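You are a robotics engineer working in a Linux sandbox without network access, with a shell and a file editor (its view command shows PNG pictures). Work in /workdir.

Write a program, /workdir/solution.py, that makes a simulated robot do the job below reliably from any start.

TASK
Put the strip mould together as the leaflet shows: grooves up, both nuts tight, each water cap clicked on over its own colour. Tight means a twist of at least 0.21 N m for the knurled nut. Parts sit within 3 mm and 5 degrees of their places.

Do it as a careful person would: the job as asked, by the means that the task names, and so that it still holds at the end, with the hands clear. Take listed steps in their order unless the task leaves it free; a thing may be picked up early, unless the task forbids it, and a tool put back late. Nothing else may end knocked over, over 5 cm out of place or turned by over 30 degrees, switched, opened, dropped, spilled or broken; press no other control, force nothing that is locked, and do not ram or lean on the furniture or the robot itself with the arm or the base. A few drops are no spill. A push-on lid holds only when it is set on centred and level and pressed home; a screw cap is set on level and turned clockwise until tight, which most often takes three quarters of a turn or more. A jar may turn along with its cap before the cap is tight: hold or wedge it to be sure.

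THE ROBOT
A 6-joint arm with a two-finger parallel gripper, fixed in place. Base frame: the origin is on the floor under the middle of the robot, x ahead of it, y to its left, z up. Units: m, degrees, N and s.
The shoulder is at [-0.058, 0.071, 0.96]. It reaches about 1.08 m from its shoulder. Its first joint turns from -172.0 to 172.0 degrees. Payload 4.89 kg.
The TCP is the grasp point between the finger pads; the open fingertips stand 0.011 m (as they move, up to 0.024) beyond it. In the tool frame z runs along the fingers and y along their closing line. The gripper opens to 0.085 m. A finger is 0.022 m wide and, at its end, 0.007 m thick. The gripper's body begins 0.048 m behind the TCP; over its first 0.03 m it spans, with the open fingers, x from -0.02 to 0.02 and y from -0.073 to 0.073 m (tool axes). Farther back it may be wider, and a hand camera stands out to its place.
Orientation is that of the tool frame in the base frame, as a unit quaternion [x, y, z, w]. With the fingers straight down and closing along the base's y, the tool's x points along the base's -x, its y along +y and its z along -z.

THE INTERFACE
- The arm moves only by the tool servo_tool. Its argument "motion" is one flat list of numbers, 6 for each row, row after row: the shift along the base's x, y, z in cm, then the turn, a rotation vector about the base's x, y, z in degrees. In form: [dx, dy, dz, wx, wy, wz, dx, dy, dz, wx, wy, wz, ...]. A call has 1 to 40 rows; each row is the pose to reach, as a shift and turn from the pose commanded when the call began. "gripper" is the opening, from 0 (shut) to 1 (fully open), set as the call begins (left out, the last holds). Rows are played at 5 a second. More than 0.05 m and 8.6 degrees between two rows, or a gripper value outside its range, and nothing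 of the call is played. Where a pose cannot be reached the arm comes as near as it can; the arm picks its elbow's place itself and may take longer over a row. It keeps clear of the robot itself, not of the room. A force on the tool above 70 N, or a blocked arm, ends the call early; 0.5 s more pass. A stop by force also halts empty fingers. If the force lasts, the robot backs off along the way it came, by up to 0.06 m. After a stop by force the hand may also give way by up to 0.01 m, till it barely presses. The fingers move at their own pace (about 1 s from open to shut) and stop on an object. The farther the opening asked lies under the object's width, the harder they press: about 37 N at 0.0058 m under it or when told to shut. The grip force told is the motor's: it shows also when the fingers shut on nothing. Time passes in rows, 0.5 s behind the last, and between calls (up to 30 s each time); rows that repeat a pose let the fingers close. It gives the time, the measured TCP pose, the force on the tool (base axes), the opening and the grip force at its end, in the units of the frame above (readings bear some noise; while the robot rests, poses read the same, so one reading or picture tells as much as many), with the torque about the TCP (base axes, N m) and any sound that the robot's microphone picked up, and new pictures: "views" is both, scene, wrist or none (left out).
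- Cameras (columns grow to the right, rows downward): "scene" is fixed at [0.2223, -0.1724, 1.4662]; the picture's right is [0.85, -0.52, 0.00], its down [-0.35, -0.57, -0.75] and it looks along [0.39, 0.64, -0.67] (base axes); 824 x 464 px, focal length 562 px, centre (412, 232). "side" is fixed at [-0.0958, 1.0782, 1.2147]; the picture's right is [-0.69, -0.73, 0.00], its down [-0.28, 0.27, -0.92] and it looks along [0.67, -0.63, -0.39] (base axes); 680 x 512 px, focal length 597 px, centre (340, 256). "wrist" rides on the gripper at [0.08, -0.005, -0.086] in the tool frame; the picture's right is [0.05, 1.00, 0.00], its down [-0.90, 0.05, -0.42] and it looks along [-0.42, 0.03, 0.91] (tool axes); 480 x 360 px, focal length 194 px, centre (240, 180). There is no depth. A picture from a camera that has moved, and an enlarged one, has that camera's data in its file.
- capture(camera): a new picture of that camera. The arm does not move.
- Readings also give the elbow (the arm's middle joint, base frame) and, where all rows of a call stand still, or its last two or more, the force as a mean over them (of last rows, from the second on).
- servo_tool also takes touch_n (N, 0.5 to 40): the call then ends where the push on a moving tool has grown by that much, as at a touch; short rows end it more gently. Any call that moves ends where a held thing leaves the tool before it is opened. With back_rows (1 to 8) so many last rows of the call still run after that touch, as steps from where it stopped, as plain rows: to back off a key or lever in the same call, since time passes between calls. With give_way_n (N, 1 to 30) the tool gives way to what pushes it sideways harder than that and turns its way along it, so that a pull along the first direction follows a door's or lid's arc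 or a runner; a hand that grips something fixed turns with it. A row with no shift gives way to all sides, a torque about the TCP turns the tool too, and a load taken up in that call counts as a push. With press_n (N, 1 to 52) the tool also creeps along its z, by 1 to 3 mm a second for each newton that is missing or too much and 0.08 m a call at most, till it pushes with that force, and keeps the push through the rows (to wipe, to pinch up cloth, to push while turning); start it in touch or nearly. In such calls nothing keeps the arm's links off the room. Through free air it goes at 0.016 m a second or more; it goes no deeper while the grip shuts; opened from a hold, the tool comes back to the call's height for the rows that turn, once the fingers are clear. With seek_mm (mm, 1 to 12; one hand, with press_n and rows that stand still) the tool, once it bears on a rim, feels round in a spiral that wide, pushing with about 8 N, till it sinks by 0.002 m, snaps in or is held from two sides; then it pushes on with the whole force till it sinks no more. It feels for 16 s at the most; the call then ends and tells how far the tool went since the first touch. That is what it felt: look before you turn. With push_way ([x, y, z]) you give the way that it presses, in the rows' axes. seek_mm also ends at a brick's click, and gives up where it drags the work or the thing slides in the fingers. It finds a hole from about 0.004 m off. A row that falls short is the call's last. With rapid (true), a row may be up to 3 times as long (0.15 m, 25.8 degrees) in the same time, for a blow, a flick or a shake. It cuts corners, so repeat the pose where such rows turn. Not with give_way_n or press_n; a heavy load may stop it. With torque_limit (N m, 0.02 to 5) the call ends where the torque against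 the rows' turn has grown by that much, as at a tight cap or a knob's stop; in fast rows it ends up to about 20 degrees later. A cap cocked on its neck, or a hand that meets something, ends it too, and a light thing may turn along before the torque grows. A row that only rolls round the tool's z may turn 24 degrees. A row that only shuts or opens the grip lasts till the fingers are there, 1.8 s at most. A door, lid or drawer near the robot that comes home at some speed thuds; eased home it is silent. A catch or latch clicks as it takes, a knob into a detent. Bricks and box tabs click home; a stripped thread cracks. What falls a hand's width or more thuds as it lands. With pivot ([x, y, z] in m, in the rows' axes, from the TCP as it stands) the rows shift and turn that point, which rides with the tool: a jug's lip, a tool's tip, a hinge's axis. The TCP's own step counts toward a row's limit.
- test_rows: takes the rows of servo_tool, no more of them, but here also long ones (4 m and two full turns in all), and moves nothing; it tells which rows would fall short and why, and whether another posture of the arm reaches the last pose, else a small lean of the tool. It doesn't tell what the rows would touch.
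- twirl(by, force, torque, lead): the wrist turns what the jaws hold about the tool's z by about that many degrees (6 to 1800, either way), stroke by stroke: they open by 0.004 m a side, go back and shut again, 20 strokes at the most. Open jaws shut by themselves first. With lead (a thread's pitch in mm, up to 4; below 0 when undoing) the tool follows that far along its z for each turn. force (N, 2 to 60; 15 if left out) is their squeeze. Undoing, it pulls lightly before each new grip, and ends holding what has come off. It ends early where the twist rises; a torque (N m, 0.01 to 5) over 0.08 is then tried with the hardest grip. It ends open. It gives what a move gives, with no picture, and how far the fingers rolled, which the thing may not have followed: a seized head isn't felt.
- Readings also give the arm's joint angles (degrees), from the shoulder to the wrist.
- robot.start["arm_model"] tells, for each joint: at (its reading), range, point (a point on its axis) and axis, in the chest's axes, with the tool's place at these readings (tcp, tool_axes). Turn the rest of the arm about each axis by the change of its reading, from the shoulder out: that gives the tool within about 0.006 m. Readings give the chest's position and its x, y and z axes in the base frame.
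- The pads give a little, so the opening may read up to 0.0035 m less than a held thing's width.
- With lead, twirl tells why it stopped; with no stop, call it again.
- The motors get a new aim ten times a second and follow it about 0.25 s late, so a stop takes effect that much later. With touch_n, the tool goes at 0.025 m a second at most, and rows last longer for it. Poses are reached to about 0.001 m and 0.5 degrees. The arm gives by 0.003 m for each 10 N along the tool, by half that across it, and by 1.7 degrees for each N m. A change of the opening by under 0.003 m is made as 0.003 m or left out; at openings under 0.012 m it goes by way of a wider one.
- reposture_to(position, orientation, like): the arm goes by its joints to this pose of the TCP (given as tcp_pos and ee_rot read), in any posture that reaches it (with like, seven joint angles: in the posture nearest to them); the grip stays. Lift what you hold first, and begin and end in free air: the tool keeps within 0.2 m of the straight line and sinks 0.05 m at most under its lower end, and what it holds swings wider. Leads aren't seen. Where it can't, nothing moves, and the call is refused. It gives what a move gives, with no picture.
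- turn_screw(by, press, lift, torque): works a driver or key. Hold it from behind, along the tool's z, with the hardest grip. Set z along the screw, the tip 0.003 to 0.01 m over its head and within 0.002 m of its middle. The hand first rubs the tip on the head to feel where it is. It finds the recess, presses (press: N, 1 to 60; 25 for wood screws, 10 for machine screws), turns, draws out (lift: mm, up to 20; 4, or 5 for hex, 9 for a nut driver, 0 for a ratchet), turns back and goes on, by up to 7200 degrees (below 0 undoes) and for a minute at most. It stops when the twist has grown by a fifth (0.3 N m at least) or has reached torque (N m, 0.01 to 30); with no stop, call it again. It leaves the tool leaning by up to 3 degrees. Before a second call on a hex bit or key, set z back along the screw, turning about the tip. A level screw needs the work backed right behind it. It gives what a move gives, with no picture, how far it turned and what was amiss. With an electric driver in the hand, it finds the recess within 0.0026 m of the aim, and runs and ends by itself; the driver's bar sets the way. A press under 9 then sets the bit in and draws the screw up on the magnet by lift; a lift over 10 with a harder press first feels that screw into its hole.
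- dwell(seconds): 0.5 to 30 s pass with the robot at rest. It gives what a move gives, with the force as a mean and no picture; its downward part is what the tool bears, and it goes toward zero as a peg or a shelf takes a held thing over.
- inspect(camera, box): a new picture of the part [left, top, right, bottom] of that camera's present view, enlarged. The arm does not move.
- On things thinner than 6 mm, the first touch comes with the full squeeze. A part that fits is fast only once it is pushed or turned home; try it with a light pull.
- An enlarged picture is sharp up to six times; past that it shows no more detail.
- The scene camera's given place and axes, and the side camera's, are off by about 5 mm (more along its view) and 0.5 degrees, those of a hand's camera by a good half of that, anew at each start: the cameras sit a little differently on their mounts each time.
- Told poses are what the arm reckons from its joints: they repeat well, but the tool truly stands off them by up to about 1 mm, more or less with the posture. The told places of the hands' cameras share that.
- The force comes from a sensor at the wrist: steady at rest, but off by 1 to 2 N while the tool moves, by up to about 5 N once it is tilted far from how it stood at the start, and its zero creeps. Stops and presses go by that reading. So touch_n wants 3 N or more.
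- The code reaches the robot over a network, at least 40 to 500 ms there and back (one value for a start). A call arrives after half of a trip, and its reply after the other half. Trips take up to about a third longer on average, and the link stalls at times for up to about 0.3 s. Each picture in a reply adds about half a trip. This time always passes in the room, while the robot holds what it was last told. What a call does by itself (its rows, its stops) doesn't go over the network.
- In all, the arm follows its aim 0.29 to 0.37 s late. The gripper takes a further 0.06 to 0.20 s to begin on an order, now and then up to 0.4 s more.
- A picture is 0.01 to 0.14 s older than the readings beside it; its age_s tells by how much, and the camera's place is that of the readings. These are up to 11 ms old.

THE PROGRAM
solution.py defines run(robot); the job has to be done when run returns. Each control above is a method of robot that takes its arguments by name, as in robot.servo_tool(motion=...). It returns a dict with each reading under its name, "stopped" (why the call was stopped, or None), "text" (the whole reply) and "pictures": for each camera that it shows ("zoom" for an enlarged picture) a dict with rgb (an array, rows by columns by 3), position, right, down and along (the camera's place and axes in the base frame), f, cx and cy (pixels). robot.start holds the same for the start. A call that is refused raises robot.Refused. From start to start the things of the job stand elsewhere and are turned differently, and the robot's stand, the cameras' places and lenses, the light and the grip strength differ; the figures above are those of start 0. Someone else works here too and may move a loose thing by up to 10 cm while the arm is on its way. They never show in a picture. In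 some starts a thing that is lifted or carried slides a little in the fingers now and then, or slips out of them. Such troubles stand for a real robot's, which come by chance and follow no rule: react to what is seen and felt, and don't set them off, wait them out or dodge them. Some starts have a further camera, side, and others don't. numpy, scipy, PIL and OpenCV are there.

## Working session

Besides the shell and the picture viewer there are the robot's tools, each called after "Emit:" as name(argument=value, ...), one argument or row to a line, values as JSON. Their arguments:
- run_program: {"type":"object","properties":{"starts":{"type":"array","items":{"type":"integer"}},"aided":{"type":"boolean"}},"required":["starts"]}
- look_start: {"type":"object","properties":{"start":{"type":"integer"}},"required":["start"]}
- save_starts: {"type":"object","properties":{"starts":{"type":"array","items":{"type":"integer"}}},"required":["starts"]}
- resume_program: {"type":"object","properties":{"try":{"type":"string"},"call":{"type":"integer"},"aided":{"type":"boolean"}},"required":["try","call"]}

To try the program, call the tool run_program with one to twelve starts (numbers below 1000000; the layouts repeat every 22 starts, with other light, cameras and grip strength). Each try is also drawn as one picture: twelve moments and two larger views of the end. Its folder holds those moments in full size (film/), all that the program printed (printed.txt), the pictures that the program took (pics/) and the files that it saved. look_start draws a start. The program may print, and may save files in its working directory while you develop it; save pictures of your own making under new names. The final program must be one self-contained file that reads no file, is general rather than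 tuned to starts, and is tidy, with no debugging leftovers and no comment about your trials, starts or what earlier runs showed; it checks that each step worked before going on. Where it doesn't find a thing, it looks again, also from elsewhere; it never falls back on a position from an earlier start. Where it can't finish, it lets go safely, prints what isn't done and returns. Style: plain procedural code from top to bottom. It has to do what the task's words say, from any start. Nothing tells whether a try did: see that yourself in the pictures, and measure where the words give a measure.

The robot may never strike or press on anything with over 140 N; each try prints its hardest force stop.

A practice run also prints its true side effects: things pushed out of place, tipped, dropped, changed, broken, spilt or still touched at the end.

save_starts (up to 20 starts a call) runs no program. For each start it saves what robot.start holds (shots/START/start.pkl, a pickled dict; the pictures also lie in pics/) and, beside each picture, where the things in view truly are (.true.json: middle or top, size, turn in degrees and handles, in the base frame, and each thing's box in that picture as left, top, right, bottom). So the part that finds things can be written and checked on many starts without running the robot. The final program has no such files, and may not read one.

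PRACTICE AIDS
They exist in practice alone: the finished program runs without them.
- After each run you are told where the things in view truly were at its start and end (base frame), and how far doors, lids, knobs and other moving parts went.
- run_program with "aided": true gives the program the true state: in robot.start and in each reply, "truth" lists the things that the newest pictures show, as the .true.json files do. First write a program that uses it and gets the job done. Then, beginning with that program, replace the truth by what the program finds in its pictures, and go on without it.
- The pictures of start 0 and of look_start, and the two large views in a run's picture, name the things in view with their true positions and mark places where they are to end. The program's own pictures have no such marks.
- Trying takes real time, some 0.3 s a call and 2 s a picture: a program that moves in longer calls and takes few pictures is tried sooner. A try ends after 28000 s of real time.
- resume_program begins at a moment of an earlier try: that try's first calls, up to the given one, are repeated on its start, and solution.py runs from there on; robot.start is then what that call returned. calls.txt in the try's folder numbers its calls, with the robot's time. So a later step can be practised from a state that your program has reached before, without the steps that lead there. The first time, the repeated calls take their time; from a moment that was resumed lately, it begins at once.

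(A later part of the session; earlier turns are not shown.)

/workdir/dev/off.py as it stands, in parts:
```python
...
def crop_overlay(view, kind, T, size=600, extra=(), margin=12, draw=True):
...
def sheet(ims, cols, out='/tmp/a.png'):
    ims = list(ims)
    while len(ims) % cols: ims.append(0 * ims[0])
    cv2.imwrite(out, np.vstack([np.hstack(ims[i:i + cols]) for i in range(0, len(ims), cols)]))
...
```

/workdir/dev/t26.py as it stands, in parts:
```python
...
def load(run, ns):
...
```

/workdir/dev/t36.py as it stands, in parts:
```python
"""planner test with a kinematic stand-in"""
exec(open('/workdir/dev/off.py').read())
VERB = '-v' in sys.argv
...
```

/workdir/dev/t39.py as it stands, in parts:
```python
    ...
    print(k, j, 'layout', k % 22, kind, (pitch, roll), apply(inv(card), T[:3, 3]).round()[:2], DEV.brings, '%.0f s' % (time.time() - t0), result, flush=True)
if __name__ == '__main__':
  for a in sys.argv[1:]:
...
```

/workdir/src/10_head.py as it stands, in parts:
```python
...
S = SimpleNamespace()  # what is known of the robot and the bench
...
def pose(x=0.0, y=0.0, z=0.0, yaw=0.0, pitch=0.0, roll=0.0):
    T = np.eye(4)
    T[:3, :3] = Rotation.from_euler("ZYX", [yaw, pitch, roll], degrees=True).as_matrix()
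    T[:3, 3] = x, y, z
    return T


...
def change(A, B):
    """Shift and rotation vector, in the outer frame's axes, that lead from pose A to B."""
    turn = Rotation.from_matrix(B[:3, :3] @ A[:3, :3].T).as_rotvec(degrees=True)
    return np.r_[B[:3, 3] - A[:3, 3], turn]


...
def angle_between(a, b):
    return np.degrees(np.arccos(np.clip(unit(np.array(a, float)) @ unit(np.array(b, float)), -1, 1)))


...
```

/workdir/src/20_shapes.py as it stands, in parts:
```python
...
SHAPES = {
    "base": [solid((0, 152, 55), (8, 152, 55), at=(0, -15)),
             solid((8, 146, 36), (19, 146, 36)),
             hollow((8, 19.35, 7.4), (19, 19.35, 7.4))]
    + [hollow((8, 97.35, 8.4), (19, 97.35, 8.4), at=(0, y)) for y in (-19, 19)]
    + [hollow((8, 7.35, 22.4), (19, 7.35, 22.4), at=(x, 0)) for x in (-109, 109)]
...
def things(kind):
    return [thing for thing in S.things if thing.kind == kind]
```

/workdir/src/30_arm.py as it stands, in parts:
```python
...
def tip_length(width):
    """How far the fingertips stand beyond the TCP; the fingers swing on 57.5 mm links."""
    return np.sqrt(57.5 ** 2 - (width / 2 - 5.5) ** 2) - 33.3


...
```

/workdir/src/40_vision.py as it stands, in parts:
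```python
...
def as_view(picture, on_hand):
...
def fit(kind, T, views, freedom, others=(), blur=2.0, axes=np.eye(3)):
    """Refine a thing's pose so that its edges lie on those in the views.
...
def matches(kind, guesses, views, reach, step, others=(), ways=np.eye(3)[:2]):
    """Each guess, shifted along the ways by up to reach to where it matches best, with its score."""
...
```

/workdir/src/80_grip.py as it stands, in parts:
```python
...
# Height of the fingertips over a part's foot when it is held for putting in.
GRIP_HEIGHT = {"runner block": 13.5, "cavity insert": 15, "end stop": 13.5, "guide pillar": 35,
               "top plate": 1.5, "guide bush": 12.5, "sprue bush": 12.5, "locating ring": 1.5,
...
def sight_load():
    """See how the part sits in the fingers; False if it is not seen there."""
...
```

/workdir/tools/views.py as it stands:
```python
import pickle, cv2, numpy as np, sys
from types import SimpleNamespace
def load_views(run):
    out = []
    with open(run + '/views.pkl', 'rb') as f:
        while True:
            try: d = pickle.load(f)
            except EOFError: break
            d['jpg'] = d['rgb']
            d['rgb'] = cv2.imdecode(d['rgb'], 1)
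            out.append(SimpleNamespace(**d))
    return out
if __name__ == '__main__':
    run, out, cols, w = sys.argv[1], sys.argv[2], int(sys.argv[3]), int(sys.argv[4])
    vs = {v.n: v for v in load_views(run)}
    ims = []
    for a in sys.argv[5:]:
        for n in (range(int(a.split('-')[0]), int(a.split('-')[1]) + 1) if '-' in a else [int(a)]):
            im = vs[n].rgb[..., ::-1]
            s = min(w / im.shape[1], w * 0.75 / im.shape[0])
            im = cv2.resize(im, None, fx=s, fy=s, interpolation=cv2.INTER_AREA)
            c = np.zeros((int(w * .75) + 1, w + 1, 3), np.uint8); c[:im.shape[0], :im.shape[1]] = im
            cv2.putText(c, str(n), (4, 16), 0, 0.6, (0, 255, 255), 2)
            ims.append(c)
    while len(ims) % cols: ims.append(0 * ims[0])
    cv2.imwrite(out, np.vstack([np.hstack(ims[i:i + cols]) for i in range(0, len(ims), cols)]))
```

```bash
cd /workdir && cat src/50_base.py; cat dev/e14.py; ls runs/037_start116/
```

```text
# ---------------------------------------------------------------- finding the mould

def spot_base(view):
    """The mould's pose in one picture, guessed from its red collars and proved by its edges."""
    warm, yellow = hues(cv2.GaussianBlur(view.rgb, (0, 0), 0.8), tint(view))
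    red = ((warm > 0.3) & (yellow < 0.6 * warm)).astype(np.uint8)
    red = cv2.morphologyEx(red, cv2.MORPH_CLOSE, np.ones((3, 3)))
    boxes = cv2.connectedComponentsWithStats(red)[2][1:]
    boxes = sorted((box for box in boxes if box[4] >= 12), key=lambda box: -box[4])[:30]
    eye = camera_of(view)[:3, 3]
    blue = [(x, y, 8) for x in (-140, -83, -33, 33, 83, 140) for y in (-63, -52)]
    blue += [(x, y, 16) for x in (-85, -35, 35, 85) for y in (-19, 19)]
    grey = [(x, y, 20) for x in (-138, -124, 124, 138) for y in (-22, 22)]
    grey += [(-38, 0, 20), (38, 0, 20), (-12, -54, 8), (12, -54, 8)]
    blueness = -(warm + yellow).astype(np.float32)
    guesses = []
    for one, two in permutations(boxes, 2):
        a, b = rays(view, [box[:2] + box[2:4] / 2 - 0.5 for box in (one, two)])
        if max(a[2], b[2]) > -0.1:
            continue
        a, b = a / -a[2], b / -b[2]
        for (x1, y), (x2, _) in combinations(NIPPLES, 2):
            collar = eye + a * S.scale * (x2 - x1) / (norm(b - a) + 1e-9)
            if 12 < max(one[2:4]) / pixels_per_mm(view, collar) < 34:
                T = pose(*collar, yaw=heading(b - a)) @ pose(*-S.scale * np.array([x1, y, 15]))
                on_blue, on_grey = (sample(blueness, project(view, apply(T, S.scale * np.array(p))))
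                                    for p in (blue, grey))
                guesses.append((np.clip(on_blue[:, None] - on_grey, -0.3, 0.3).mean(), T))
    best, best_score = None, 0.42
    for contrast, T in sorted(guesses, key=lambda guess: -guess[0])[:3]:
        if contrast > 0.19:
            T, score = fit("base", T, [view], [30, 30, 30, 0, 0, 5], blur=4)
            dev('spot', contrast, score, T[:3, 3].round())  #dev
            if score > best_score:
                best, best_score = T, score
    return best


def within_reach(T, spare=10):
    """The pose, drawn toward the robot until the arm reaches it with so much to spare."""
    inward = np.r_[unit((S.shoulder - T[:3, 3])[:2]), 0]
    for _ in range(60):
        if slack(T) > spare:
            break
        near = norm(forearm_end(T) - S.shoulder) < 400
        T = pose(*inward * (-10 if near else 10)) @ T
    return T


def find_base():
    """Sight the mould from two places; where the sight lines meet tells its size."""
    size = S.robot.start["pictures"]["scene"]["rgb"].shape[1::-1]
    height = S.hand[2, 3] + 60
    view = mosaic("scene", 2, (0, 0), size)
    first = spot_base(view)
    for bearing in (20, -20, 55, -55):
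        if first is None:
            T = hand_down(apply(pose(*S.shoulder[:2], height, yaw=bearing), [430, 0, 0]), bearing, 10)
            slide(raised(S.aim, height - S.aim[2, 3]))
            play(swing(S.aim, T) + [T])
            view = mosaic("wrist", 2, (0, 0), S.lens.rgb.shape[1::-1])
            first = spot_base(view)
    if first is None:
        raise Trouble("the mould is not to be seen")
    first_eye = camera_of(view)[:3, 3]
    for aside in (0, 150, -150):
        T = first @ hand_down([aside, -110, max(270, S.aim[2, 3] - first[2, 3])], 90)
        T = within_reach(T)
        slide(raised(S.aim, T[2, 3] - S.aim[2, 3]), width=85)
        play(swing(S.aim, T) + [T])
        view = mosaic("wrist", 2, (0, 0), S.lens.rgb.shape[1::-1])
        second, eye = spot_base(view), camera_of(view)[:3, 3]
        if second is not None and norm(eye - first_eye) > 100:
            apart = (second[:3, 3] - eye) - (first[:3, 3] - first_eye)
            S.scale = (first_eye - eye) @ apart / (apart @ apart)
            S.base = pose(*eye + S.scale * (second[:3, 3] - eye), yaw=heading(second[:, 0]))
            dev('base', S.scale, S.base[:3, 3], heading(S.base[:, 0]))  #dev
            return
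    raise Trouble("the mould is not to be seen from the hand")


def adjust(sightings, touched=None):
    """The mould's pose and size and the camera's seat that explain all the sightings."""
    marks = np.array([(x, y, z) for x in (-130, -45, 45, 130) for y, z in ((-56, 18), (25, 19))])

    def take(x):
        S.base, S.scale, S.camera_error = pose(*x[:3], yaw=x[3]), x[4], twist(x[5:])

    def misses(x):
        take(x)
        terms = [x[5:] / [30, 30, 30, 4, 4, 4]]
        for view, in_camera in sightings:
            seen = apply(in_camera, marks)
            pixels = view.centre + view.f * seen[:, :2] / seen[:, 2:]
            miss = project(view, apply(S.base, marks * S.scale)) - pixels
            terms.append((miss * seen[:, 2:] / view.f)[in_picture(view, pixels)].ravel())
        if touched is not None:
            terms.append([10 * (x[2] + 20 * S.scale - touched)])
        return np.concatenate(terms)

    start = np.r_[S.base[:3, 3], heading(S.base[:, 0]), S.scale, change(np.eye(4), S.camera_error)]
    result = least_squares(misses, start, loss="soft_l1", f_scale=0.3, x_scale="jac")
    take(result.x)
    dev('adjust', result.x.round(3), 'rms', np.sqrt((result.fun[6:] ** 2).mean()).round(3))  #dev


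def calibrate():
    """Look at the mould from several sides and touch it, to learn how the camera sits."""
    sightings = []
    for x, y, z, yaw in ((0, -40, 200, 90), (0, -45, 110, 90), (0, -55, 125, 35),
                         (0, -55, 125, 145), (-70, -60, 130, 100), (70, -60, 130, 80)):
        T = within_reach(S.base @ hand_down([x, y, z], yaw))
        play(swing(S.aim, T) + [T] * 2)
        view = look(apply(S.base, corners("base")), tiles=4)
        guess = search("base", [S.base], [view], 10, 1.5)[0]
        T, score = fit("base", guess, [view], [10, 10, 20, 1, 1, 2], blur=4)
        dev('calib', round(score, 2), change(S.base, T).round(2))  #dev
        if score > 0.4:
            in_camera = inv(camera_of(view)) @ T
            in_camera[:3, 3] /= S.scale
            sightings.append((view, in_camera))
        if len(sightings) >= 2:
            adjust(sightings)
    if len(sightings) < 4:
        raise Trouble("the mould is not seen clearly enough")
    on_land = S.base @ hand_down(np.array([38, 0, 20]) * S.scale + [0, 0, tip_length(0)], 90)
    slide(raised(on_land, 70), width=0, rest=3)
    slide(raised(on_land, 14))
    if slide(raised(on_land, -14), step=2, touch_n=4):
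        raise Trouble("the mould is not felt where it is seen")
    slide(raised(S.aim, -1.2), rest=2)
    adjust(sightings, S.hand[2, 3] - tip_length(0))
    S.table, S.bench = S.base[2, 3], S.base @ pose(-40)
    add_thing("base", S.base)
    slide(raised(on_land, 70))


def begin(robot):
    S.__dict__.clear()
    S.robot, S.skins, S.held, S.handled = robot, {}, None, None
    S.clicked, S.steady, S.in_vain = False, 1, 0
    S.things, S.first_views, S.first_scenery, S.failed, S.steps = [], [], [], [], []
    note(robot.start)
    read_arm(robot.start)
    S.aim = S.hand.copy()
    S.scale, S.camera_error = 1.0, np.eye(4)
    S.lens = as_view(robot.start["pictures"]["wrist"], True)
    S.mount = inv(S.hand) @ S.lens.told


exec(open('/workdir/dev/cases.py').read())
def begin(robot):
    clock = robot.start['clock']
    run_, n, lost, more = min([(249.5, ('029_start82', 2, 'cavity insert', 1)), (315.2, ('029_start84', 3, 'end stop', 2)), (361.5, ('029_start87', 2, 'cavity insert', 1))], key=lambda c: abs(c[0] - clock))[1]
    case(run_, 0)
    d, sh = pickle.load(open('/workdir/runs/' + run_ + '/stock.pkl', 'rb'))
    keep = S.first_views, S.first_scenery
    S.__dict__.update(d); S.first_views, S.first_scenery = keep
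    S.robot, S.handled, S.in_vain, S.held, S.failed = robot, None, 0, None, []
    for t in S.things: t.astray = False
    assume_fitted(n, lost); S.steps = S.steps[:n + more]
    note(robot.start); S.aim = S.hand.copy(); S.skins = {}
    robot.start['pictures']['wrist'] = {'rgb': S.lens.rgb}
calls.txt
dev.log
film
film.png
pics
printed.txt
solution.py
stock.pkl
views.pkl
```

```bash
cd /workdir && cat > dev/t40.py <<'E'
exec(open('/workdir/dev/off.py').read())
import re
from PIL import Image
d, sh = pickle.load(open('runs/037_start116/stock.pkl', 'rb'))
S.__dict__.update(d); SHAPES.update(sh); S.skins = {}
calls=[l.split() for l in open('runs/036_start116/calls.txt')]
ins=[int(c[0]) for c in calls if c[3]=='inspect']
files=sorted(glob.glob('runs/036_start116/pics/*_zoom.png'), key=lambda f:int(re.findall(r'(\d+)_zoom',f)[0]))
m=dict(zip(ins,files))
def get(c, width):
    j = json.load(open(m[c].replace('.png', '.json')))
    j['rgb'] = np.array(Image.open(m[c]).convert('RGB'))
    S.width = width
    v = as_view(j, True)
    S.hand = v.told @ inv(S.mount); v.hand = S.hand; v.n = c
    return v
if __name__ == '__main__':
    kind = 'guide pillar'
    for c in (356, 359+2, 364, 375, 378, 381, 389, 397):
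        if c in m:
            v = get(c, 10); print(c, (inv(S.base) @ S.hand)[:3, 3].round(1), 'tilt', angle_between(S.hand[:3, 2], [0, 0, -1]).round(1))
    v = get(378, 10.5)
    th = min(things(kind), key=lambda t: norm(t.pose[:2, 3] - S.hand[:2, 3]))
    S.held = th; S.grip = inv(S.hand) @ th.pose
    print(S.grip.round(2))
    ims = [crop_overlay(v, kind, th.pose)]
    for c in (381, 389, 397):
        v = get(c, 10.5)
        picture_of = lambda *a: v
        ims.append(crop_overlay(v, kind, S.hand @ S.grip))
        print(sight_load())
        ims.append(crop_overlay(v, kind, S.hand @ S.grip))
    sheet(ims, 4)
E
python3 dev/t40.py
```

```text
356 [112.7   0.   85.1] tilt 6.0
361 [195.5  17.2  61.4] tilt 0.1
364 [-124.1    0.6   84.7] tilt 0.2
375 [198.3 -26.2 111.7] tilt 0.2
378 [198.4 -26.2  61.6] tilt 0.2
381 [122.5   1.3  87.4] tilt 0.3
389 [124.  -12.5  76.8] tilt 17.2
397 [124.  -24.1  67.2] tilt 38.3
[[ 1.   -0.    0.   -0.5 ]
 [-0.   -1.    0.   -0.75]
 [ 0.   -0.   -1.   57.82]
 [ 0.    0.    0.    1.  ]]
   load guide pillar 0.308 [ 0.95 -0.63  0.    0.   -0.   -0.  ] 0.409 [-0.59 -0.31 -2.02  0.   16.07  0.  ]
True
   load guide pillar 0.307 [ 0.81  0.78 -0.   -0.    0.02 -0.  ] 0.53 [ 7.32  0.58  1.79  0.   24.22  0.  ]
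True
   load guide pillar 0.552 [ 0.02  0.12 -0.   -0.    0.02 -0.  ] 0.637 [ 3.61  0.15 -2.45  0.   21.08 -0.  ]
True
```

View /tmp/a.png

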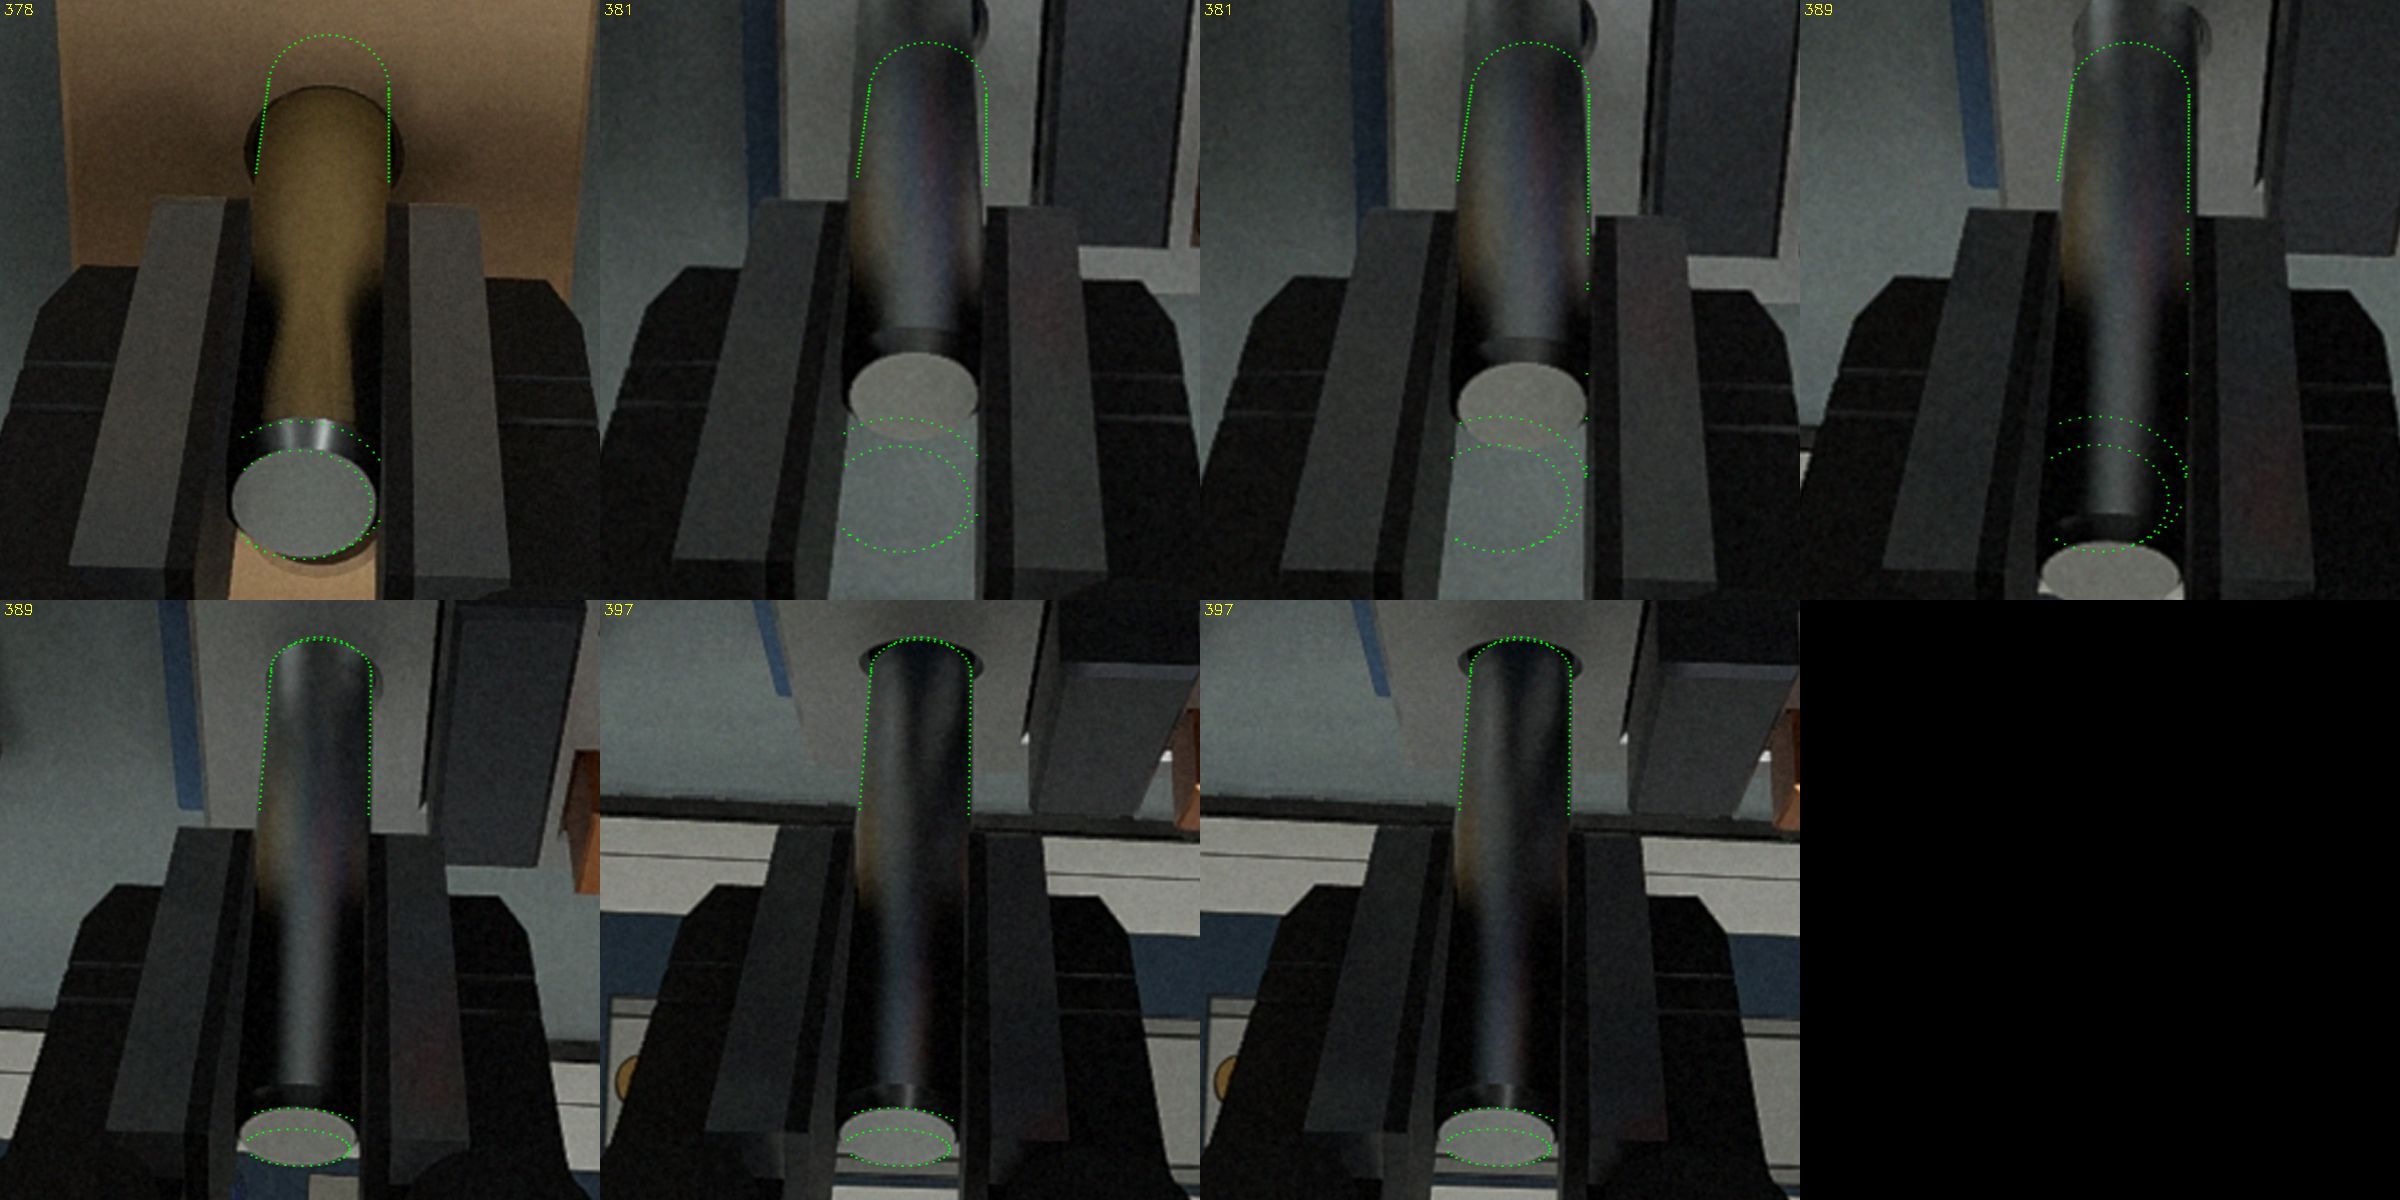

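```bash
cd /workdir && cat > dev/t41.py <<'E'
__name__ = 'x'
exec(open('/workdir/dev/t40.py').read())
kind = 'guide pillar'
v = get(378, 10.5)
th = min(things(kind), key=lambda t: norm(t.pose[:2, 3] - S.hand[:2, 3]))
S.held = th; G = inv(S.hand) @ th.pose
ims = []
for c in (381, 389, 397):
    v = get(c, 10.5)
    T = S.hand @ G; axes = S.hand[:3, :3]
    pads = S.hand @ pose(z=tip_length(S.width) - 5)
    guesses = [pads @ pose(pitch=tilt) @ inv(pads) @ T for tilt in np.arange(-48, 49, 4)]
    ms = matches(kind, guesses, [v], 18, 0.75, [], axes.T[[0, 2]])
    out = []
    for tilt, (U, s) in zip(np.arange(-48, 49, 4), ms):
        U2, s2 = fit(kind, U, [v], [2, 1, 3, 0, 4, 0], [], 1, axes)
        out.append((s2, U2))
        print(c, tilt, round(s, 3), round(s2, 3), change(G, inv(S.hand) @ U2).round(1), 'at pads', (inv(pads) @ U2 @ inv(T) @ pads)[:3, 3].round(1))
    U = max(out, key=lambda e: e[0])[1]
    ims.append(crop_overlay(v, kind, U, 700, margin=30))
sheet(ims, 3)
E
python3 dev/t41.py; grep -h " load " runs/0*/dev.log | sed 's/  */ /g' | python3 -c "
import sys,re
n=0
for l in sys.stdin:
    m=re.match(r' load (\w+ \w+) ([\d.]+) \[(.*?)\] ([\d.]+) \[(.*?)\]',l)
    if not m: continue
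    n+=1
    a,b=float(m[2]),float(m[4])
    if b>a+0.1: print(l.strip())
print(n)" | tail -100
```

```text
381 -48 0.222 0.482 [-37.7   1.3 -23.3  -0.  -47.7   0. ] at pads [ -9.3   1.3 -10.4]
381 -44 0.209 0.308 [-23.1   0.2   0.6   0.  -44.1  -0. ] at pads [ 3.6  0.2 11.8]
381 -40 0.211 0.179 [-42.7   0.8 -16.6   0.  -34.9  -0. ] at pads [-20.7   0.8  -9.3]
381 -36 0.262 0.365 [-18.8  -0.2 -25.4  -0.  -35.4  -0. ] at pads [  3.5  -0.2 -18. ]
381 -32 0.245 0.324 [-23.9   0.7 -19.4  -0.  -34.   -0. ] at pads [ -2.4   0.7 -12.5]
381 -28 0.23 0.349 [-22.8   0.6 -20.   -0.  -24.3  -0. ] at pads [ -7.    0.6 -16.4]
381 -24 0.309 0.318 [-22.9   0.5 -19.9   0.  -24.3  -0. ] at pads [ -7.    0.5 -16.3]
381 -20 0.257 0.316 [-29.1   0.9 -12.5   0.  -21.6  -0. ] at pads [-14.9   0.9  -9.6]
381 -16 0.19 0.375 [-24.1   0.2 -17.8  -0.  -17.3   0. ] at pads [-12.6   0.2 -15.9]
381 -12 0.288 0.48 [-22.    0.2 -19.7   0.  -11.7  -0. ] at pads [-14.2   0.2 -18.8]
381 -8 0.287 0.831 [-19.4   0.1 -21.8   0.   -1.8  -0. ] at pads [-18.2   0.1 -21.7]
381 -4 0.282 0.259 [-4.  -0.3 -5.4  0.  -2.2 -0. ] at pads [-2.5 -0.3 -5.3]
381 0 0.292 0.333 [-5.6 -0.4 -2.3  0.   0.1 -0. ] at pads [-5.6 -0.4 -2.3]
381 4 0.296 0.359 [-10.7  -0.2   9.3  -0.    6.9  -0. ] at pads [-15.4  -0.2   9.5]
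381 8 0.335 0.412 [-5.1 -0.4  0.8  0.  14.3 -0. ] at pads [-14.6  -0.4   1.9]
381 12 0.369 0.401 [-7.  -0.3  2.1 -0.  13.8  0. ] at pads [-16.2  -0.3   3.1]
381 16 0.335 0.46 [-0.7 -0.3 -1.9  0.  16.2 -0. ] at pads [-11.5  -0.3  -0.5]
381 20 0.315 0.488 [-0.8 -0.3 -1.7 -0.  16.3  0. ] at pads [-11.6  -0.3  -0.3]
381 24 0.325 0.351 [ 20.7   0.6 -17.3  -0.   22.    0. ] at pads [  6.2   0.6 -14.7]
381 28 0.347 0.524 [17.3 -0.4 -8.3  0.  39.8 -0. ] at pads [-7.5 -0.4  0.3]
381 32 0.385 0.522 [17.4 -0.3 -8.5 -0.  40.   0. ] at pads [-7.5 -0.3  0.2]
381 36 0.429 0.511 [17.5 -0.3 -8.5 -0.  40.   0. ] at pads [-7.5 -0.3  0.3]
381 40 0.449 0.513 [17.5 -0.3 -8.5 -0.  40.1 -0. ] at pads [-7.5 -0.3  0.3]
381 44 0.412 0.431 [16.1 -0.4 -5.  -0.  41.2 -0. ] at pads [-9.4 -0.4  4.3]
381 48 0.385 0.517 [17.4 -0.3 -8.4 -0.  40.4  0. ] at pads [-7.7 -0.3  0.5]
389 -48 0.218 0.452 [-36.5   0.6 -26.4  -0.  -43.3   0. ] at pads [-10.2   0.6 -15.5]
389 -44 0.174 0.333 [-23.9   1.1   3.   -0.  -42.7  -0. ] at pads [ 2.2  1.1 13.6]
389 -40 0.201 0.318 [-37.2   0.7 -21.4  -0.  -39.9   0. ] at pads [-12.5   0.7 -12.1]
389 -36 0.093 0.377 [-37.7  -0.1 -24.   -0.  -33.1   0. ] at pads [-16.7  -0.1 -17.5]
389 -32 0.124 0.312 [-31.    0.6 -20.5  -0.  -34.7   0. ] at pads [ -9.1   0.6 -13.4]
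389 -28 0.11 0.311 [-13.7   0.2 -29.8  -0.  -30.1   0. ] at pads [  5.6   0.2 -24.3]
389 -24 0.125 0.367 [-17.2   0.6 -22.4  -0.  -25.6  -0. ] at pads [ -0.5   0.6 -18.4]
389 -20 0.098 0.268 [-30.1   2.   -6.9  -0.  -19.6   0. ] at pads [-17.2   2.   -4.5]
389 -16 0.131 0.305 [ -5.6   0.4 -23.9  -0.  -17.7  -0. ] at pads [  6.1   0.4 -22. ]
389 -12 0.249 0.34 [  1.    0.7 -25.8  -0.  -13.9   0. ] at pads [ 10.2   0.7 -24.5]
389 -8 0.278 0.313 [ -0.2   0.3 -20.2  -0.   -8.2   0. ] at pads [  5.3   0.3 -19.7]
389 -4 0.294 0.343 [  3.3   0.3 -20.9  -0.   -5.7   0. ] at pads [  7.2   0.3 -20.6]
389 0 0.295 0.364 [  3.8   0.2 -14.2  -0.   -0.8   0. ] at pads [  4.4   0.2 -14.2]
389 4 0.322 0.367 [  3.6   0.1 -15.3  -0.    2.5   0. ] at pads [  1.8   0.1 -15.3]
389 8 0.348 0.624 [ 6.6  0.1 -0.9  0.  14.  -0. ] at pads [-2.8  0.1  0.1]
389 12 0.397 0.631 [ 6.5  0.1 -0.8 -0.  14.  -0. ] at pads [-2.9  0.1  0.2]
389 16 0.459 0.707 [ 9.7  0.1 -2.7  0.  15.9  0. ] at pads [-0.9  0.1 -1.3]
389 20 0.42 0.706 [ 9.7  0.1 -2.6  0.  16.   0. ] at pads [-1.   0.1 -1.2]
389 24 0.429 0.532 [ 8.3 -0.   1.7  0.  24.1  0. ] at pads [-7.6 -0.   4.9]
389 28 0.412 0.526 [ 8.2 -0.   1.8  0.  24.3  0. ] at pads [-7.7 -0.   5.1]
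389 32 0.446 0.593 [ 8.6  0.1 -9.6  0.  35.   0. ] at pads [-13.6   0.1  -2.9]
389 36 0.585 0.664 [ 8.8  0.1 -9.2 -0.  38.7  0. ] at pads [-15.4   0.1  -1. ]
389 40 0.601 0.664 [ 10.2   0.1 -10.3   0.   38.8   0. ] at pads [-14.1   0.1  -2.1]
389 44 0.559 0.619 [ 8.9  0.1 -9.2  0.  39.2  0. ] at pads [-15.6   0.1  -0.8]
389 48 0.543 0.631 [ 10.2   0.1 -10.2   0.   39.8   0. ] at pads [-14.6   0.1  -1.6]
397 -48 0.185 0.287 [-23.2   0.2   5.1  -0.  -53.6  -0. ] at pads [ 7.7  0.2 21.3]
397 -44 0.127 0.265 [-46.3  -1.1 -18.2   0.  -48.9  -0. ] at pads [-17.3  -1.1  -4.6]
397 -40 0.174 0.347 [-42.3  -0.1 -19.5   0.  -39.4  -0. ] at pads [-17.9  -0.1 -10.4]
397 -36 0.165 0.276 [-37.4  -0.2 -24.4   0.  -38.2   0. ] at pads [-13.6  -0.2 -15.9]
397 -32 0.139 0.254 [ -4.5   0.8  12.2   0.  -31.3   0. ] at pads [15.5  0.8 18.1]
397 -28 0.164 0.471 [ -7.7   0.6  12.2   0.  -34.4  -0. ] at pads [14.   0.6 19.3]
397 -24 0.117 0.254 [-36.8   0.2  -8.    0.  -24.6  -0. ] at pads [-20.8   0.2  -4.3]
397 -20 0.13 0.385 [-16.7   0.7 -19.8  -0.  -20.8  -0. ] at pads [ -3.    0.7 -17.1]
397 -16 0.191 0.367 [-11.1   0.5 -19.9   0.  -16.2  -0. ] at pads [ -0.4   0.5 -18.2]
397 -12 0.24 0.404 [ -9.1   0.5 -17.9  -0.  -12.    0. ] at pads [ -1.1   0.5 -17. ]
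397 -8 0.274 0.329 [ -4.4   0.4 -18.7   0.   -8.7  -0. ] at pads [  1.4   0.4 -18.2]
397 -4 0.289 0.363 [  2.6   0.3 -21.8   0.   -5.7  -0. ] at pads [  6.4   0.3 -21.5]
397 0 0.298 0.328 [ -8.2  -0.3 -18.   -0.   -0.4  -0. ] at pads [ -7.9  -0.3 -18. ]
397 4 0.318 0.555 [ 5.1  0.2 -6.4  0.   5.9 -0. ] at pads [ 1.1  0.2 -6.3]
397 8 0.402 0.642 [ 7.3  0.2 -3.7  0.  11.5  0. ] at pads [-0.4  0.2 -3.1]
397 12 0.404 0.763 [ 9.6  0.2 -2.4 -0.  16.1 -0. ] at pads [-1.2  0.2 -1. ]
397 16 0.488 0.768 [ 9.6  0.2 -2.4 -0.  16.1  0. ] at pads [-1.2  0.2 -1. ]
397 20 0.465 0.627 [ 9.4  0.1 -1.2 -0.  21.4  0. ] at pads [-4.7  0.1  1.3]
397 24 0.491 0.539 [ 8.3  0.1  2.  -0.  24.7  0. ] at pads [-7.9  0.1  5.3]
397 28 0.47 0.537 [11.   0.1 -1.6 -0.  33.   0. ] at pads [-10.1   0.1   4.4]
397 32 0.517 0.527 [10.8  0.1 -1.5 -0.  33.   0. ] at pads [-10.3   0.1   4.5]
397 36 0.56 0.629 [11.4  0.1 -0.3 -0.  42.3  0. ] at pads [-14.7   0.1   9.4]
397 40 0.602 0.597 [11.5  0.1 -0.4 -0.  42.7  0. ] at pads [-14.9   0.1   9.6]
397 44 0.609 0.745 [12.8  0.1 -3.1 -0.  42.5  0. ] at pads [-13.5   0.1   6.7]
397 48 0.561 0.575 [12.2  0.1 -1.1 -0.  47.4 -0. ] at pads [-16.3   0.1  11. ]
load cavity insert 0.565 [-1.27 -0.09 0.02 -0.42 -0.08 0.01] 0.674 [-0.84 -0.07 2.52 -0.74 -0.51 -0.07]
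load end stop 0.502 [ 1.46 0.66 0.03 0. -0.06 0. ] 0.714 [0.06 0.56 2.08 0. 0.1 0. ]
load knurled nut 0.529 [-0.15 -0.21 0.02 0. 0.08 -0. ] 0.662 [-0.15 -0.21 0.38 0. 1.48 -0. ]
load sprue bush 0.678 [-0.09 0.23 -0.02 0. -0.03 0. ] 0.782 [ 0.68 0.2 -1.17 -0. -0.12 -0. ]
load knurled nut 0.527 [ 0.28 -0.13 0.01 0. 0.05 -0. ] 0.656 [-0.47 -0.11 1. -0. 0.64 -0. ]
load blue cap 0.588 [-0.08 0.4 -0.01 0. 0.03 -0. ] 0.699 [ 0.81 0.38 -1.12 0. 0.38 0. ]
load blue cap 0.64 [ 0.1 0.04 -0.01 -0. 0.03 -0. ] 0.746 [ 0.92 0.01 -1.03 -0. 0.34 -0. ]
load knurled nut 0.521 [-0.21 0.57 0.01 0. 0.04 -0. ] 0.643 [-0.17 0.59 0.39 0. 1.82 -0. ]
load knurled nut 0.562 [-0.51 0.09 0.01 0. 0.05 -0. ] 0.68 [-0.51 0.12 0.32 0. 1.53 -0. ]
load knurled nut 0.529 [ 0.06 0.36 0.01 -0. 0.04 -0. ] 0.636 [ 0.07 0.37 0.34 -0. 1.59 0. ]
load knurled nut 0.525 [ 0.3 0.2 0.01 -0. 0.05 0. ] 0.656 [ 0.6 0.24 0.13 -0. 2.35 -0. ]
load red cap 0.615 [-0.08 -0.43 -0.01 0. 0.03 -0. ] 0.73 [ 0.91 -0.35 -1.08 0. 0.67 0. ]
load knurled nut 0.5 [-0.33 0.25 0.01 0. 0.06 0. ] 0.626 [-0.26 0.28 0.33 0. 1.72 0. ]
load blue cap 0.642 [-0.22 0.03 -0.01 -0. 0.03 0. ] 0.744 [ 0.56 0.05 -1.01 -0. 0.38 0. ]
load cavity insert 0.507 [-0.64 0.27 0.01 -0.68 -0.29 -0.17] 0.625 [-0.58 0.27 0.33 -0.71 -1.18 -0.15]
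load cavity insert 0.476 [ 0.39 0.76 0.07 -0.82 0.32 0.03] 0.604 [ 0.34 0.58 -0.16 -0.35 -1.03 0. ]
load cavity insert 0.472 [-0.8 0.25 -0.02 -0.21 -0.46 -0.03] 0.636 [-0.77 0.21 0.01 -0.22 -2.19 -0.04]
load end stop 0.616 [ 1.25 0.5 0.03 -0. 0.01 0. ] 0.739 [ 0.3 0.2 1.23 -0. 0.09 0. ]
load guide bush 0.516 [-0.27 0.21 0.01 0. 0.01 0. ] 0.634 [-0.49 0.24 0.68 0. 1.71 0. ]
load guide bush 0.566 [ 0.12 -0.31 0.01 -0. 0.01 0. ] 0.686 [ 0.03 -0.32 0.45 -0. 1.6 0. ]
load knurled nut 0.527 [ 0.29 0.41 0.02 -0. 0.07 -0. ] 0.666 [ 0.24 0.43 0.42 -0. 1.36 -0. ]
load runner block 0.283 [-0.03 -0.63 -0. -0. 0.02 0. ] 0.722 [ 7.14 -0.14 -9.96 -0. -0.47 0. ]
load sprue bush 0.672 [ 1.1 0.1 0.02 -0. 0.02 0. ] 0.81 [ 0.24 0.06 1.1 -0. -0.1 0. ]
load knurled nut 0.54 [-0.23 -0.13 0.02 -0. 0.04 0. ] 0.645 [-0.54 -0.15 0.65 0. 1.14 0. ]
load blue cap 0.531 [-0.5 0.27 -0.01 0. 0.01 0. ] 0.702 [ 0.74 0.32 -1.42 0. 0.36 0. ]
load end stop 0.69 [-0.52 0.04 -0.04 -0. 0.05 0. ] 0.797 [ 0.06 0.06 -0.76 -0. 0.06 0. ]
load knurled nut 0.569 [0.44 0.16 0.01 0. 0.06 0. ] 0.675 [0.35 0.17 0.41 0. 1.21 0. ]
load red cap 0.571 [-0.14 -0.02 -0.01 -0. 0.03 -0. ] 0.673 [ 0.75 -0.04 -0.99 -0. 0.38 -0. ]
load knurled nut 0.477 [-0.42 0.03 0.01 -0. 0.04 0. ] 0.596 [-0.4 0.03 0.42 -0. 1.81 0. ]
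load red cap 0.174 [-0.03 0.78 -0. -0. 0. 0. ] 0.62 [-0.07 -0.17 -2.49 -0. 0.82 0. ]
load cavity insert 0.616 [-0.55 -0.02 0.01 0.5 -0.22 -0.15] 0.735 [-0.78 0.07 0.07 0.32 -1.91 -0.14]
load guide bush 0.375 [ 1.35 0.25 0. -0. 0.07 0. ] 0.703 [ 0.62 0.22 2.63 -0. 3.64 0. ]
load knurled nut 0.501 [-0.08 -0.05 0.02 -0. 0.06 -0. ] 0.626 [-0.38 -0.01 0.73 -0. 1.38 -0. ]
load cavity insert 0.614 [-0.65 0.21 0. -0.15 -0.14 0.12] 0.754 [-0.86 0.09 -0.1 0.22 -2.67 0.07]
load cavity insert 0.442 [-0.02 0.01 0.01 1.18 -0.16 -0.18] 0.695 [-1.61 0.45 0.77 -0.08 -2.79 -0.07]
load cavity insert 0.558 [ 0.51 -0.5 -0. 0.05 0. 0.44] 0.78 [ 0.34 -0.9 -4.57 -0.14 0.51 0.18]
load cavity insert 0.575 [ 0.18 0.08 0.05 -0.64 0.17 -0.08] 0.786 [ 0.31 0.26 3.61 -0.78 0.06 -0.09]
load cavity insert 0.492 [ 0.07 -0.43 -0.12 -0.71 0.05 -0.82] 0.785 [-0.25 0.08 -4.56 0.22 0.41 -0.11]
load guide bush 0.632 [ 0.12 -0.18 0. 0. 0.01 0. ] 0.737 [ 0.2 -0.19 0.16 0. 1.66 0. ]
load sprue bush 0.569 [ 1.14 -0.13 0.03 -0. 0.04 -0. ] 0.742 [-0.03 -0.24 1.59 -0. 0.06 -0. ]
load knurled nut 0.515 [-0.24 0.23 0.02 -0. 0.06 -0. ] 0.664 [-0.3 0.22 0.44 -0. 1.63 0. ]
load knurled nut 0.536 [-0.37 -0. 0.01 0. 0.05 -0. ] 0.639 [-0.18 0.03 0.15 -0. 1.72 -0. ]
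load cavity insert 0.563 [ 0.42 -0.47 0.09 0.72 0.33 0.04] 0.744 [ 0.76 -0.61 2.36 0.82 0.31 0.04]
load cavity insert 0.604 [ 0.06 -0.32 0.09 0.26 0.21 -0.14] 0.763 [ 0.38 -0.61 2.05 0.85 0.43 -0.12]
load red cap 0.472 [-1.84 -0.19 -0.01 -0. -0.03 0. ] 0.641 [ 0.26 0.04 -2.24 -0. 0.44 0. ]
load cavity insert 0.559 [ 0.37 -0.15 -0.09 -0.08 -0.34 0.01] 0.667 [ 0.53 -0.02 0.13 -0.42 1. 0.06]
load knurled nut 0.526 [-0.32 0.02 0.02 -0. 0.05 0. ] 0.669 [-0.28 0.02 0.35 0. 1.71 0. ]
load knurled nut 0.496 [ 0.02 0.25 0.01 -0. 0.04 0. ] 0.639 [-0.1 0.25 0.73 0. 1.74 -0. ]
load red cap 0.528 [-0.85 -0.11 -0.01 0. 0.01 -0. ] 0.698 [ 0.59 -0.06 -1.53 0. 0.64 0. ]
load knurled nut 0.522 [ 0.06 -0.09 0.01 0. 0.03 0. ] 0.688 [-0.13 -0.06 0.81 0. 1.69 0. ]
load knurled nut 0.556 [-0.07 -0.14 0.01 -0. 0.05 -0. ] 0.659 [-0. -0.14 0.31 -0. 1.66 -0. ]
load guide bush 0.442 [ 0.99 -0.31 0.01 0. -0.06 0. ] 0.665 [-0.38 -0.32 2.22 0. -0.08 0. ]
load blue cap 0.558 [-0.37 -0.18 -0.01 0. 0.01 0. ] 0.723 [ 0.69 -0.19 -1.28 -0. 0.2 -0. ]
load guide pillar 0.524 [ 0.03 0.11 0. -0. 0. 0. ] 0.644 [-4. -0.03 1.5 -0. -2.86 0. ]
load guide pillar 0.575 [-0.17 0.35 -0. 0. 0.04 -0. ] 0.676 [ 4.03 0.39 -1.6 0. 3.05 -0. ]
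load knurled nut 0.54 [-0.2 -0.01 0.02 0. 0.05 0. ] 0.662 [-0.3 0.01 0.43 -0. 1.44 -0. ]
load cavity insert 0.527 [-0.25 0.31 0.03 -0.76 -0.04 0.2 ] 0.642 [-0.27 0.05 -0.09 -0.13 -1.61 0.14]
load guide bush 0.546 [0.14 0.32 0. 0. 0.02 0. ] 0.652 [0.29 0.36 0.2 0. 1.73 0. ]
load sprue bush 0.521 [-0.07 -0.7 -0.02 -0. -0.06 -0. ] 0.681 [ 0.6 -0.68 -1.37 -0. -0.78 -0. ]
load knurled nut 0.55 [-0.07 -0.12 0.01 0. 0.06 0. ] 0.669 [ 0.07 -0.12 0.18 0. 1.53 0. ]
load red cap 0.518 [-0.45 -0.42 -0.01 -0. 0.03 0. ] 0.636 [ 0.55 -0.4 -1.07 -0. 0.6 0. ]
load guide pillar 0.629 [ 0.63 -0.09 0.01 0. -0.17 -0. ] 0.738 [-0.09 -0.05 0.63 0. -0.42 -0. ]
load cavity insert 0.56 [-0.24 0.04 0.05 -0.48 0.03 -0.04] 0.662 [-0.43 0.1 -0.34 -0.63 -1.58 -0.08]
load guide bush 0.508 [ 0.34 0.6 0.01 -0. 0.1 0. ] 0.693 [ 0.35 0.58 0.9 -0. 3.06 0. ]
load guide bush 0.491 [ 0.38 -0.05 0.01 0. 0.09 -0. ] 0.635 [ 0.43 -0.11 0.88 -0. 2.95 -0. ]
load cavity insert 0.537 [-0.33 0.05 0.02 -0.38 -0.19 -0.02] 0.686 [-0.53 -0.02 0.22 -0.19 -1.92 -0.04]
load knurled nut 0.538 [-0.34 -0.2 0.02 -0. 0.06 -0. ] 0.661 [-0.35 -0.19 0.36 -0. 1.52 -0. ]
load end stop 0.641 [-0.48 0.01 -0.05 -0. 0.09 -0. ] 0.744 [ 0.14 0.06 -0.69 -0. 0.34 -0. ]
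load guide bush 0.538 [-0.6 -0.13 0. 0. 0.03 -0. ] 0.649 [-0.55 -0.15 0.44 0. 2.17 -0. ]
load knurled nut 0.506 [0.48 0.02 0. 0. 0.02 0. ] 0.645 [-1.06 0.1 1.65 0. 0.42 0. ]
load locating ring 0.539 [ 0.52 -0.27 0.05 0. 0.16 0. ] 0.658 [-0.3 -0.22 1.12 0. -0.28 0. ]
load cavity insert 0.595 [ 0.2 -0.03 0.25 -0.51 0.13 0.53] 0.727 [ 0.35 0.16 0.71 -0.63 0.3 0.5 ]
load guide pillar 0.247 [-0.75 0.46 -0. 0. 0.01 0. ] 0.764 [ 7.45 0.14 -0.1 -0. 11.8 0. ]
load knurled nut 0.496 [-0.21 -0.01 0.01 0. 0.04 -0. ] 0.624 [-0.3 -0.02 0.52 0. 1.53 -0. ]
load end stop 0.515 [ 1.3 -0.01 0.04 0. 0.03 0. ] 0.691 [-0. -0.21 1.69 0. 0. 0. ]
load guide pillar 0.552 [ 0.83 0.18 0.02 0. -0.13 0. ] 0.657 [ 0.15 0.19 0.71 0. -0.26 0. ]
load guide bush 0.45 [0.31 0.6 0.01 0. 0.01 0. ] 0.599 [-0.09 0.75 0.91 0. 1.71 0. ]
load guide bush 0.475 [ 0.42 0.25 0.01 0. 0.01 -0. ] 0.653 [-0.15 0.35 1.28 0. 2. -0. ]
load knurled nut 0.468 [-0.34 -0.06 0.01 0. 0.05 -0. ] 0.592 [-0.29 -0.07 0.39 0. 1.65 -0. ]
load knurled nut 0.496 [-0.49 0.12 0.02 -0. 0.05 -0. ] 0.622 [-0.64 0.15 0.55 -0. 1.44 -0. ]
load cavity insert 0.602 [ 0.47 0.28 -0.05 -0.66 0.06 0.1 ] 0.708 [ 0.67 0.1 0.07 -0.09 1.57 0.02]
load knurled nut 0.496 [-0.08 0.16 0.02 0. 0.05 0. ] 0.628 [-0.34 0.18 0.74 -0. 1.5 0. ]
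load knurled nut 0.478 [-0.38 0.31 0.01 -0. 0.01 0. ] 0.59 [-0.76 0.31 1.02 -0. 1.29 0. ]
load end stop 0.602 [ 0.74 -0.21 0.02 -0. 0. 0. ] 0.714 [-0.21 0.15 1.36 -0. 0.18 0. ]
load knurled nut 0.536 [-0.11 -0.07 0.02 0. 0.07 -0. ] 0.646 [-0.12 -0.07 0.35 -0. 1.26 -0. ]
load knurled nut 0.122 [-0.63 -0.01 -0. 0. -0.01 -0. ] 0.615 [ 0.14 0.46 4.35 0. 1.47 -0. ]
load cavity insert 0.541 [-0.16 0.07 -0.04 -0.28 -0.02 -0.17] 0.782 [-0.52 0.4 -4.12 -0.26 0.53 -0.04]
load cavity insert 0.565 [-0.49 0.17 -0.03 -0.2 -0.02 0.06] 0.794 [-0.76 0.48 -3.82 -0.25 0.45 0.13]
load cavity insert 0.151 [ 0.04 -0.22 0.02 0.3 -0.11 -0.18] 0.43 [ 5.98 1.12 4.14 0.18 4.59 -0.82]
load knurled nut 0.499 [ 0.14 0.17 0.01 -0. 0.03 0. ] 0.658 [-1.21 0.17 1.55 -0. 0.57 0. ]
load guide pillar 0.325 [ 1.16 0.26 -0. 0. 0.04 -0. ] 0.517 [10.13 0.09 -4.73 -0. 12.16 0. ]
load knurled nut 0.505 [-0.19 -0.17 0.02 0. 0.06 0. ] 0.634 [-0.17 -0.17 0.35 0. 1.78 -0. ]
load blue cap 0.336 [-1.6 -0.3 -0.01 0. -0.02 0. ] 0.697 [ 0.41 -0.22 -2.26 0. 0. 0. ]
load cavity insert 0.609 [-0.52 0.39 0.09 -0.06 0.27 0.03] 0.758 [-0.59 0.45 0.11 -0.21 -1.32 0. ]
load cavity insert 0.593 [ 0.49 0.16 -0.08 0.26 -0.18 -0.04] 0.715 [ 0.55 0.38 -0.1 -0.34 1.47 -0.04]
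load knurled nut 0.527 [-0.22 0.3 0.02 0. 0.05 -0. ] 0.668 [-0.21 0.31 0.35 -0. 1.66 -0. ]
load guide bush 0.582 [-0.22 0.07 0.01 0. 0.02 -0. ] 0.709 [-0.64 0.12 1.02 0. 1.86 -0. ]
load knurled nut 0.491 [0.26 0.01 0.01 0. 0.06 0. ] 0.628 [ 0.34 0.05 0.35 -0. 1.74 0. ]
load knurled nut 0.542 [-0.04 -0.12 0.02 -0. 0.05 -0. ] 0.643 [-0.17 -0.14 0.52 -0. 1.46 -0. ]
1449
```

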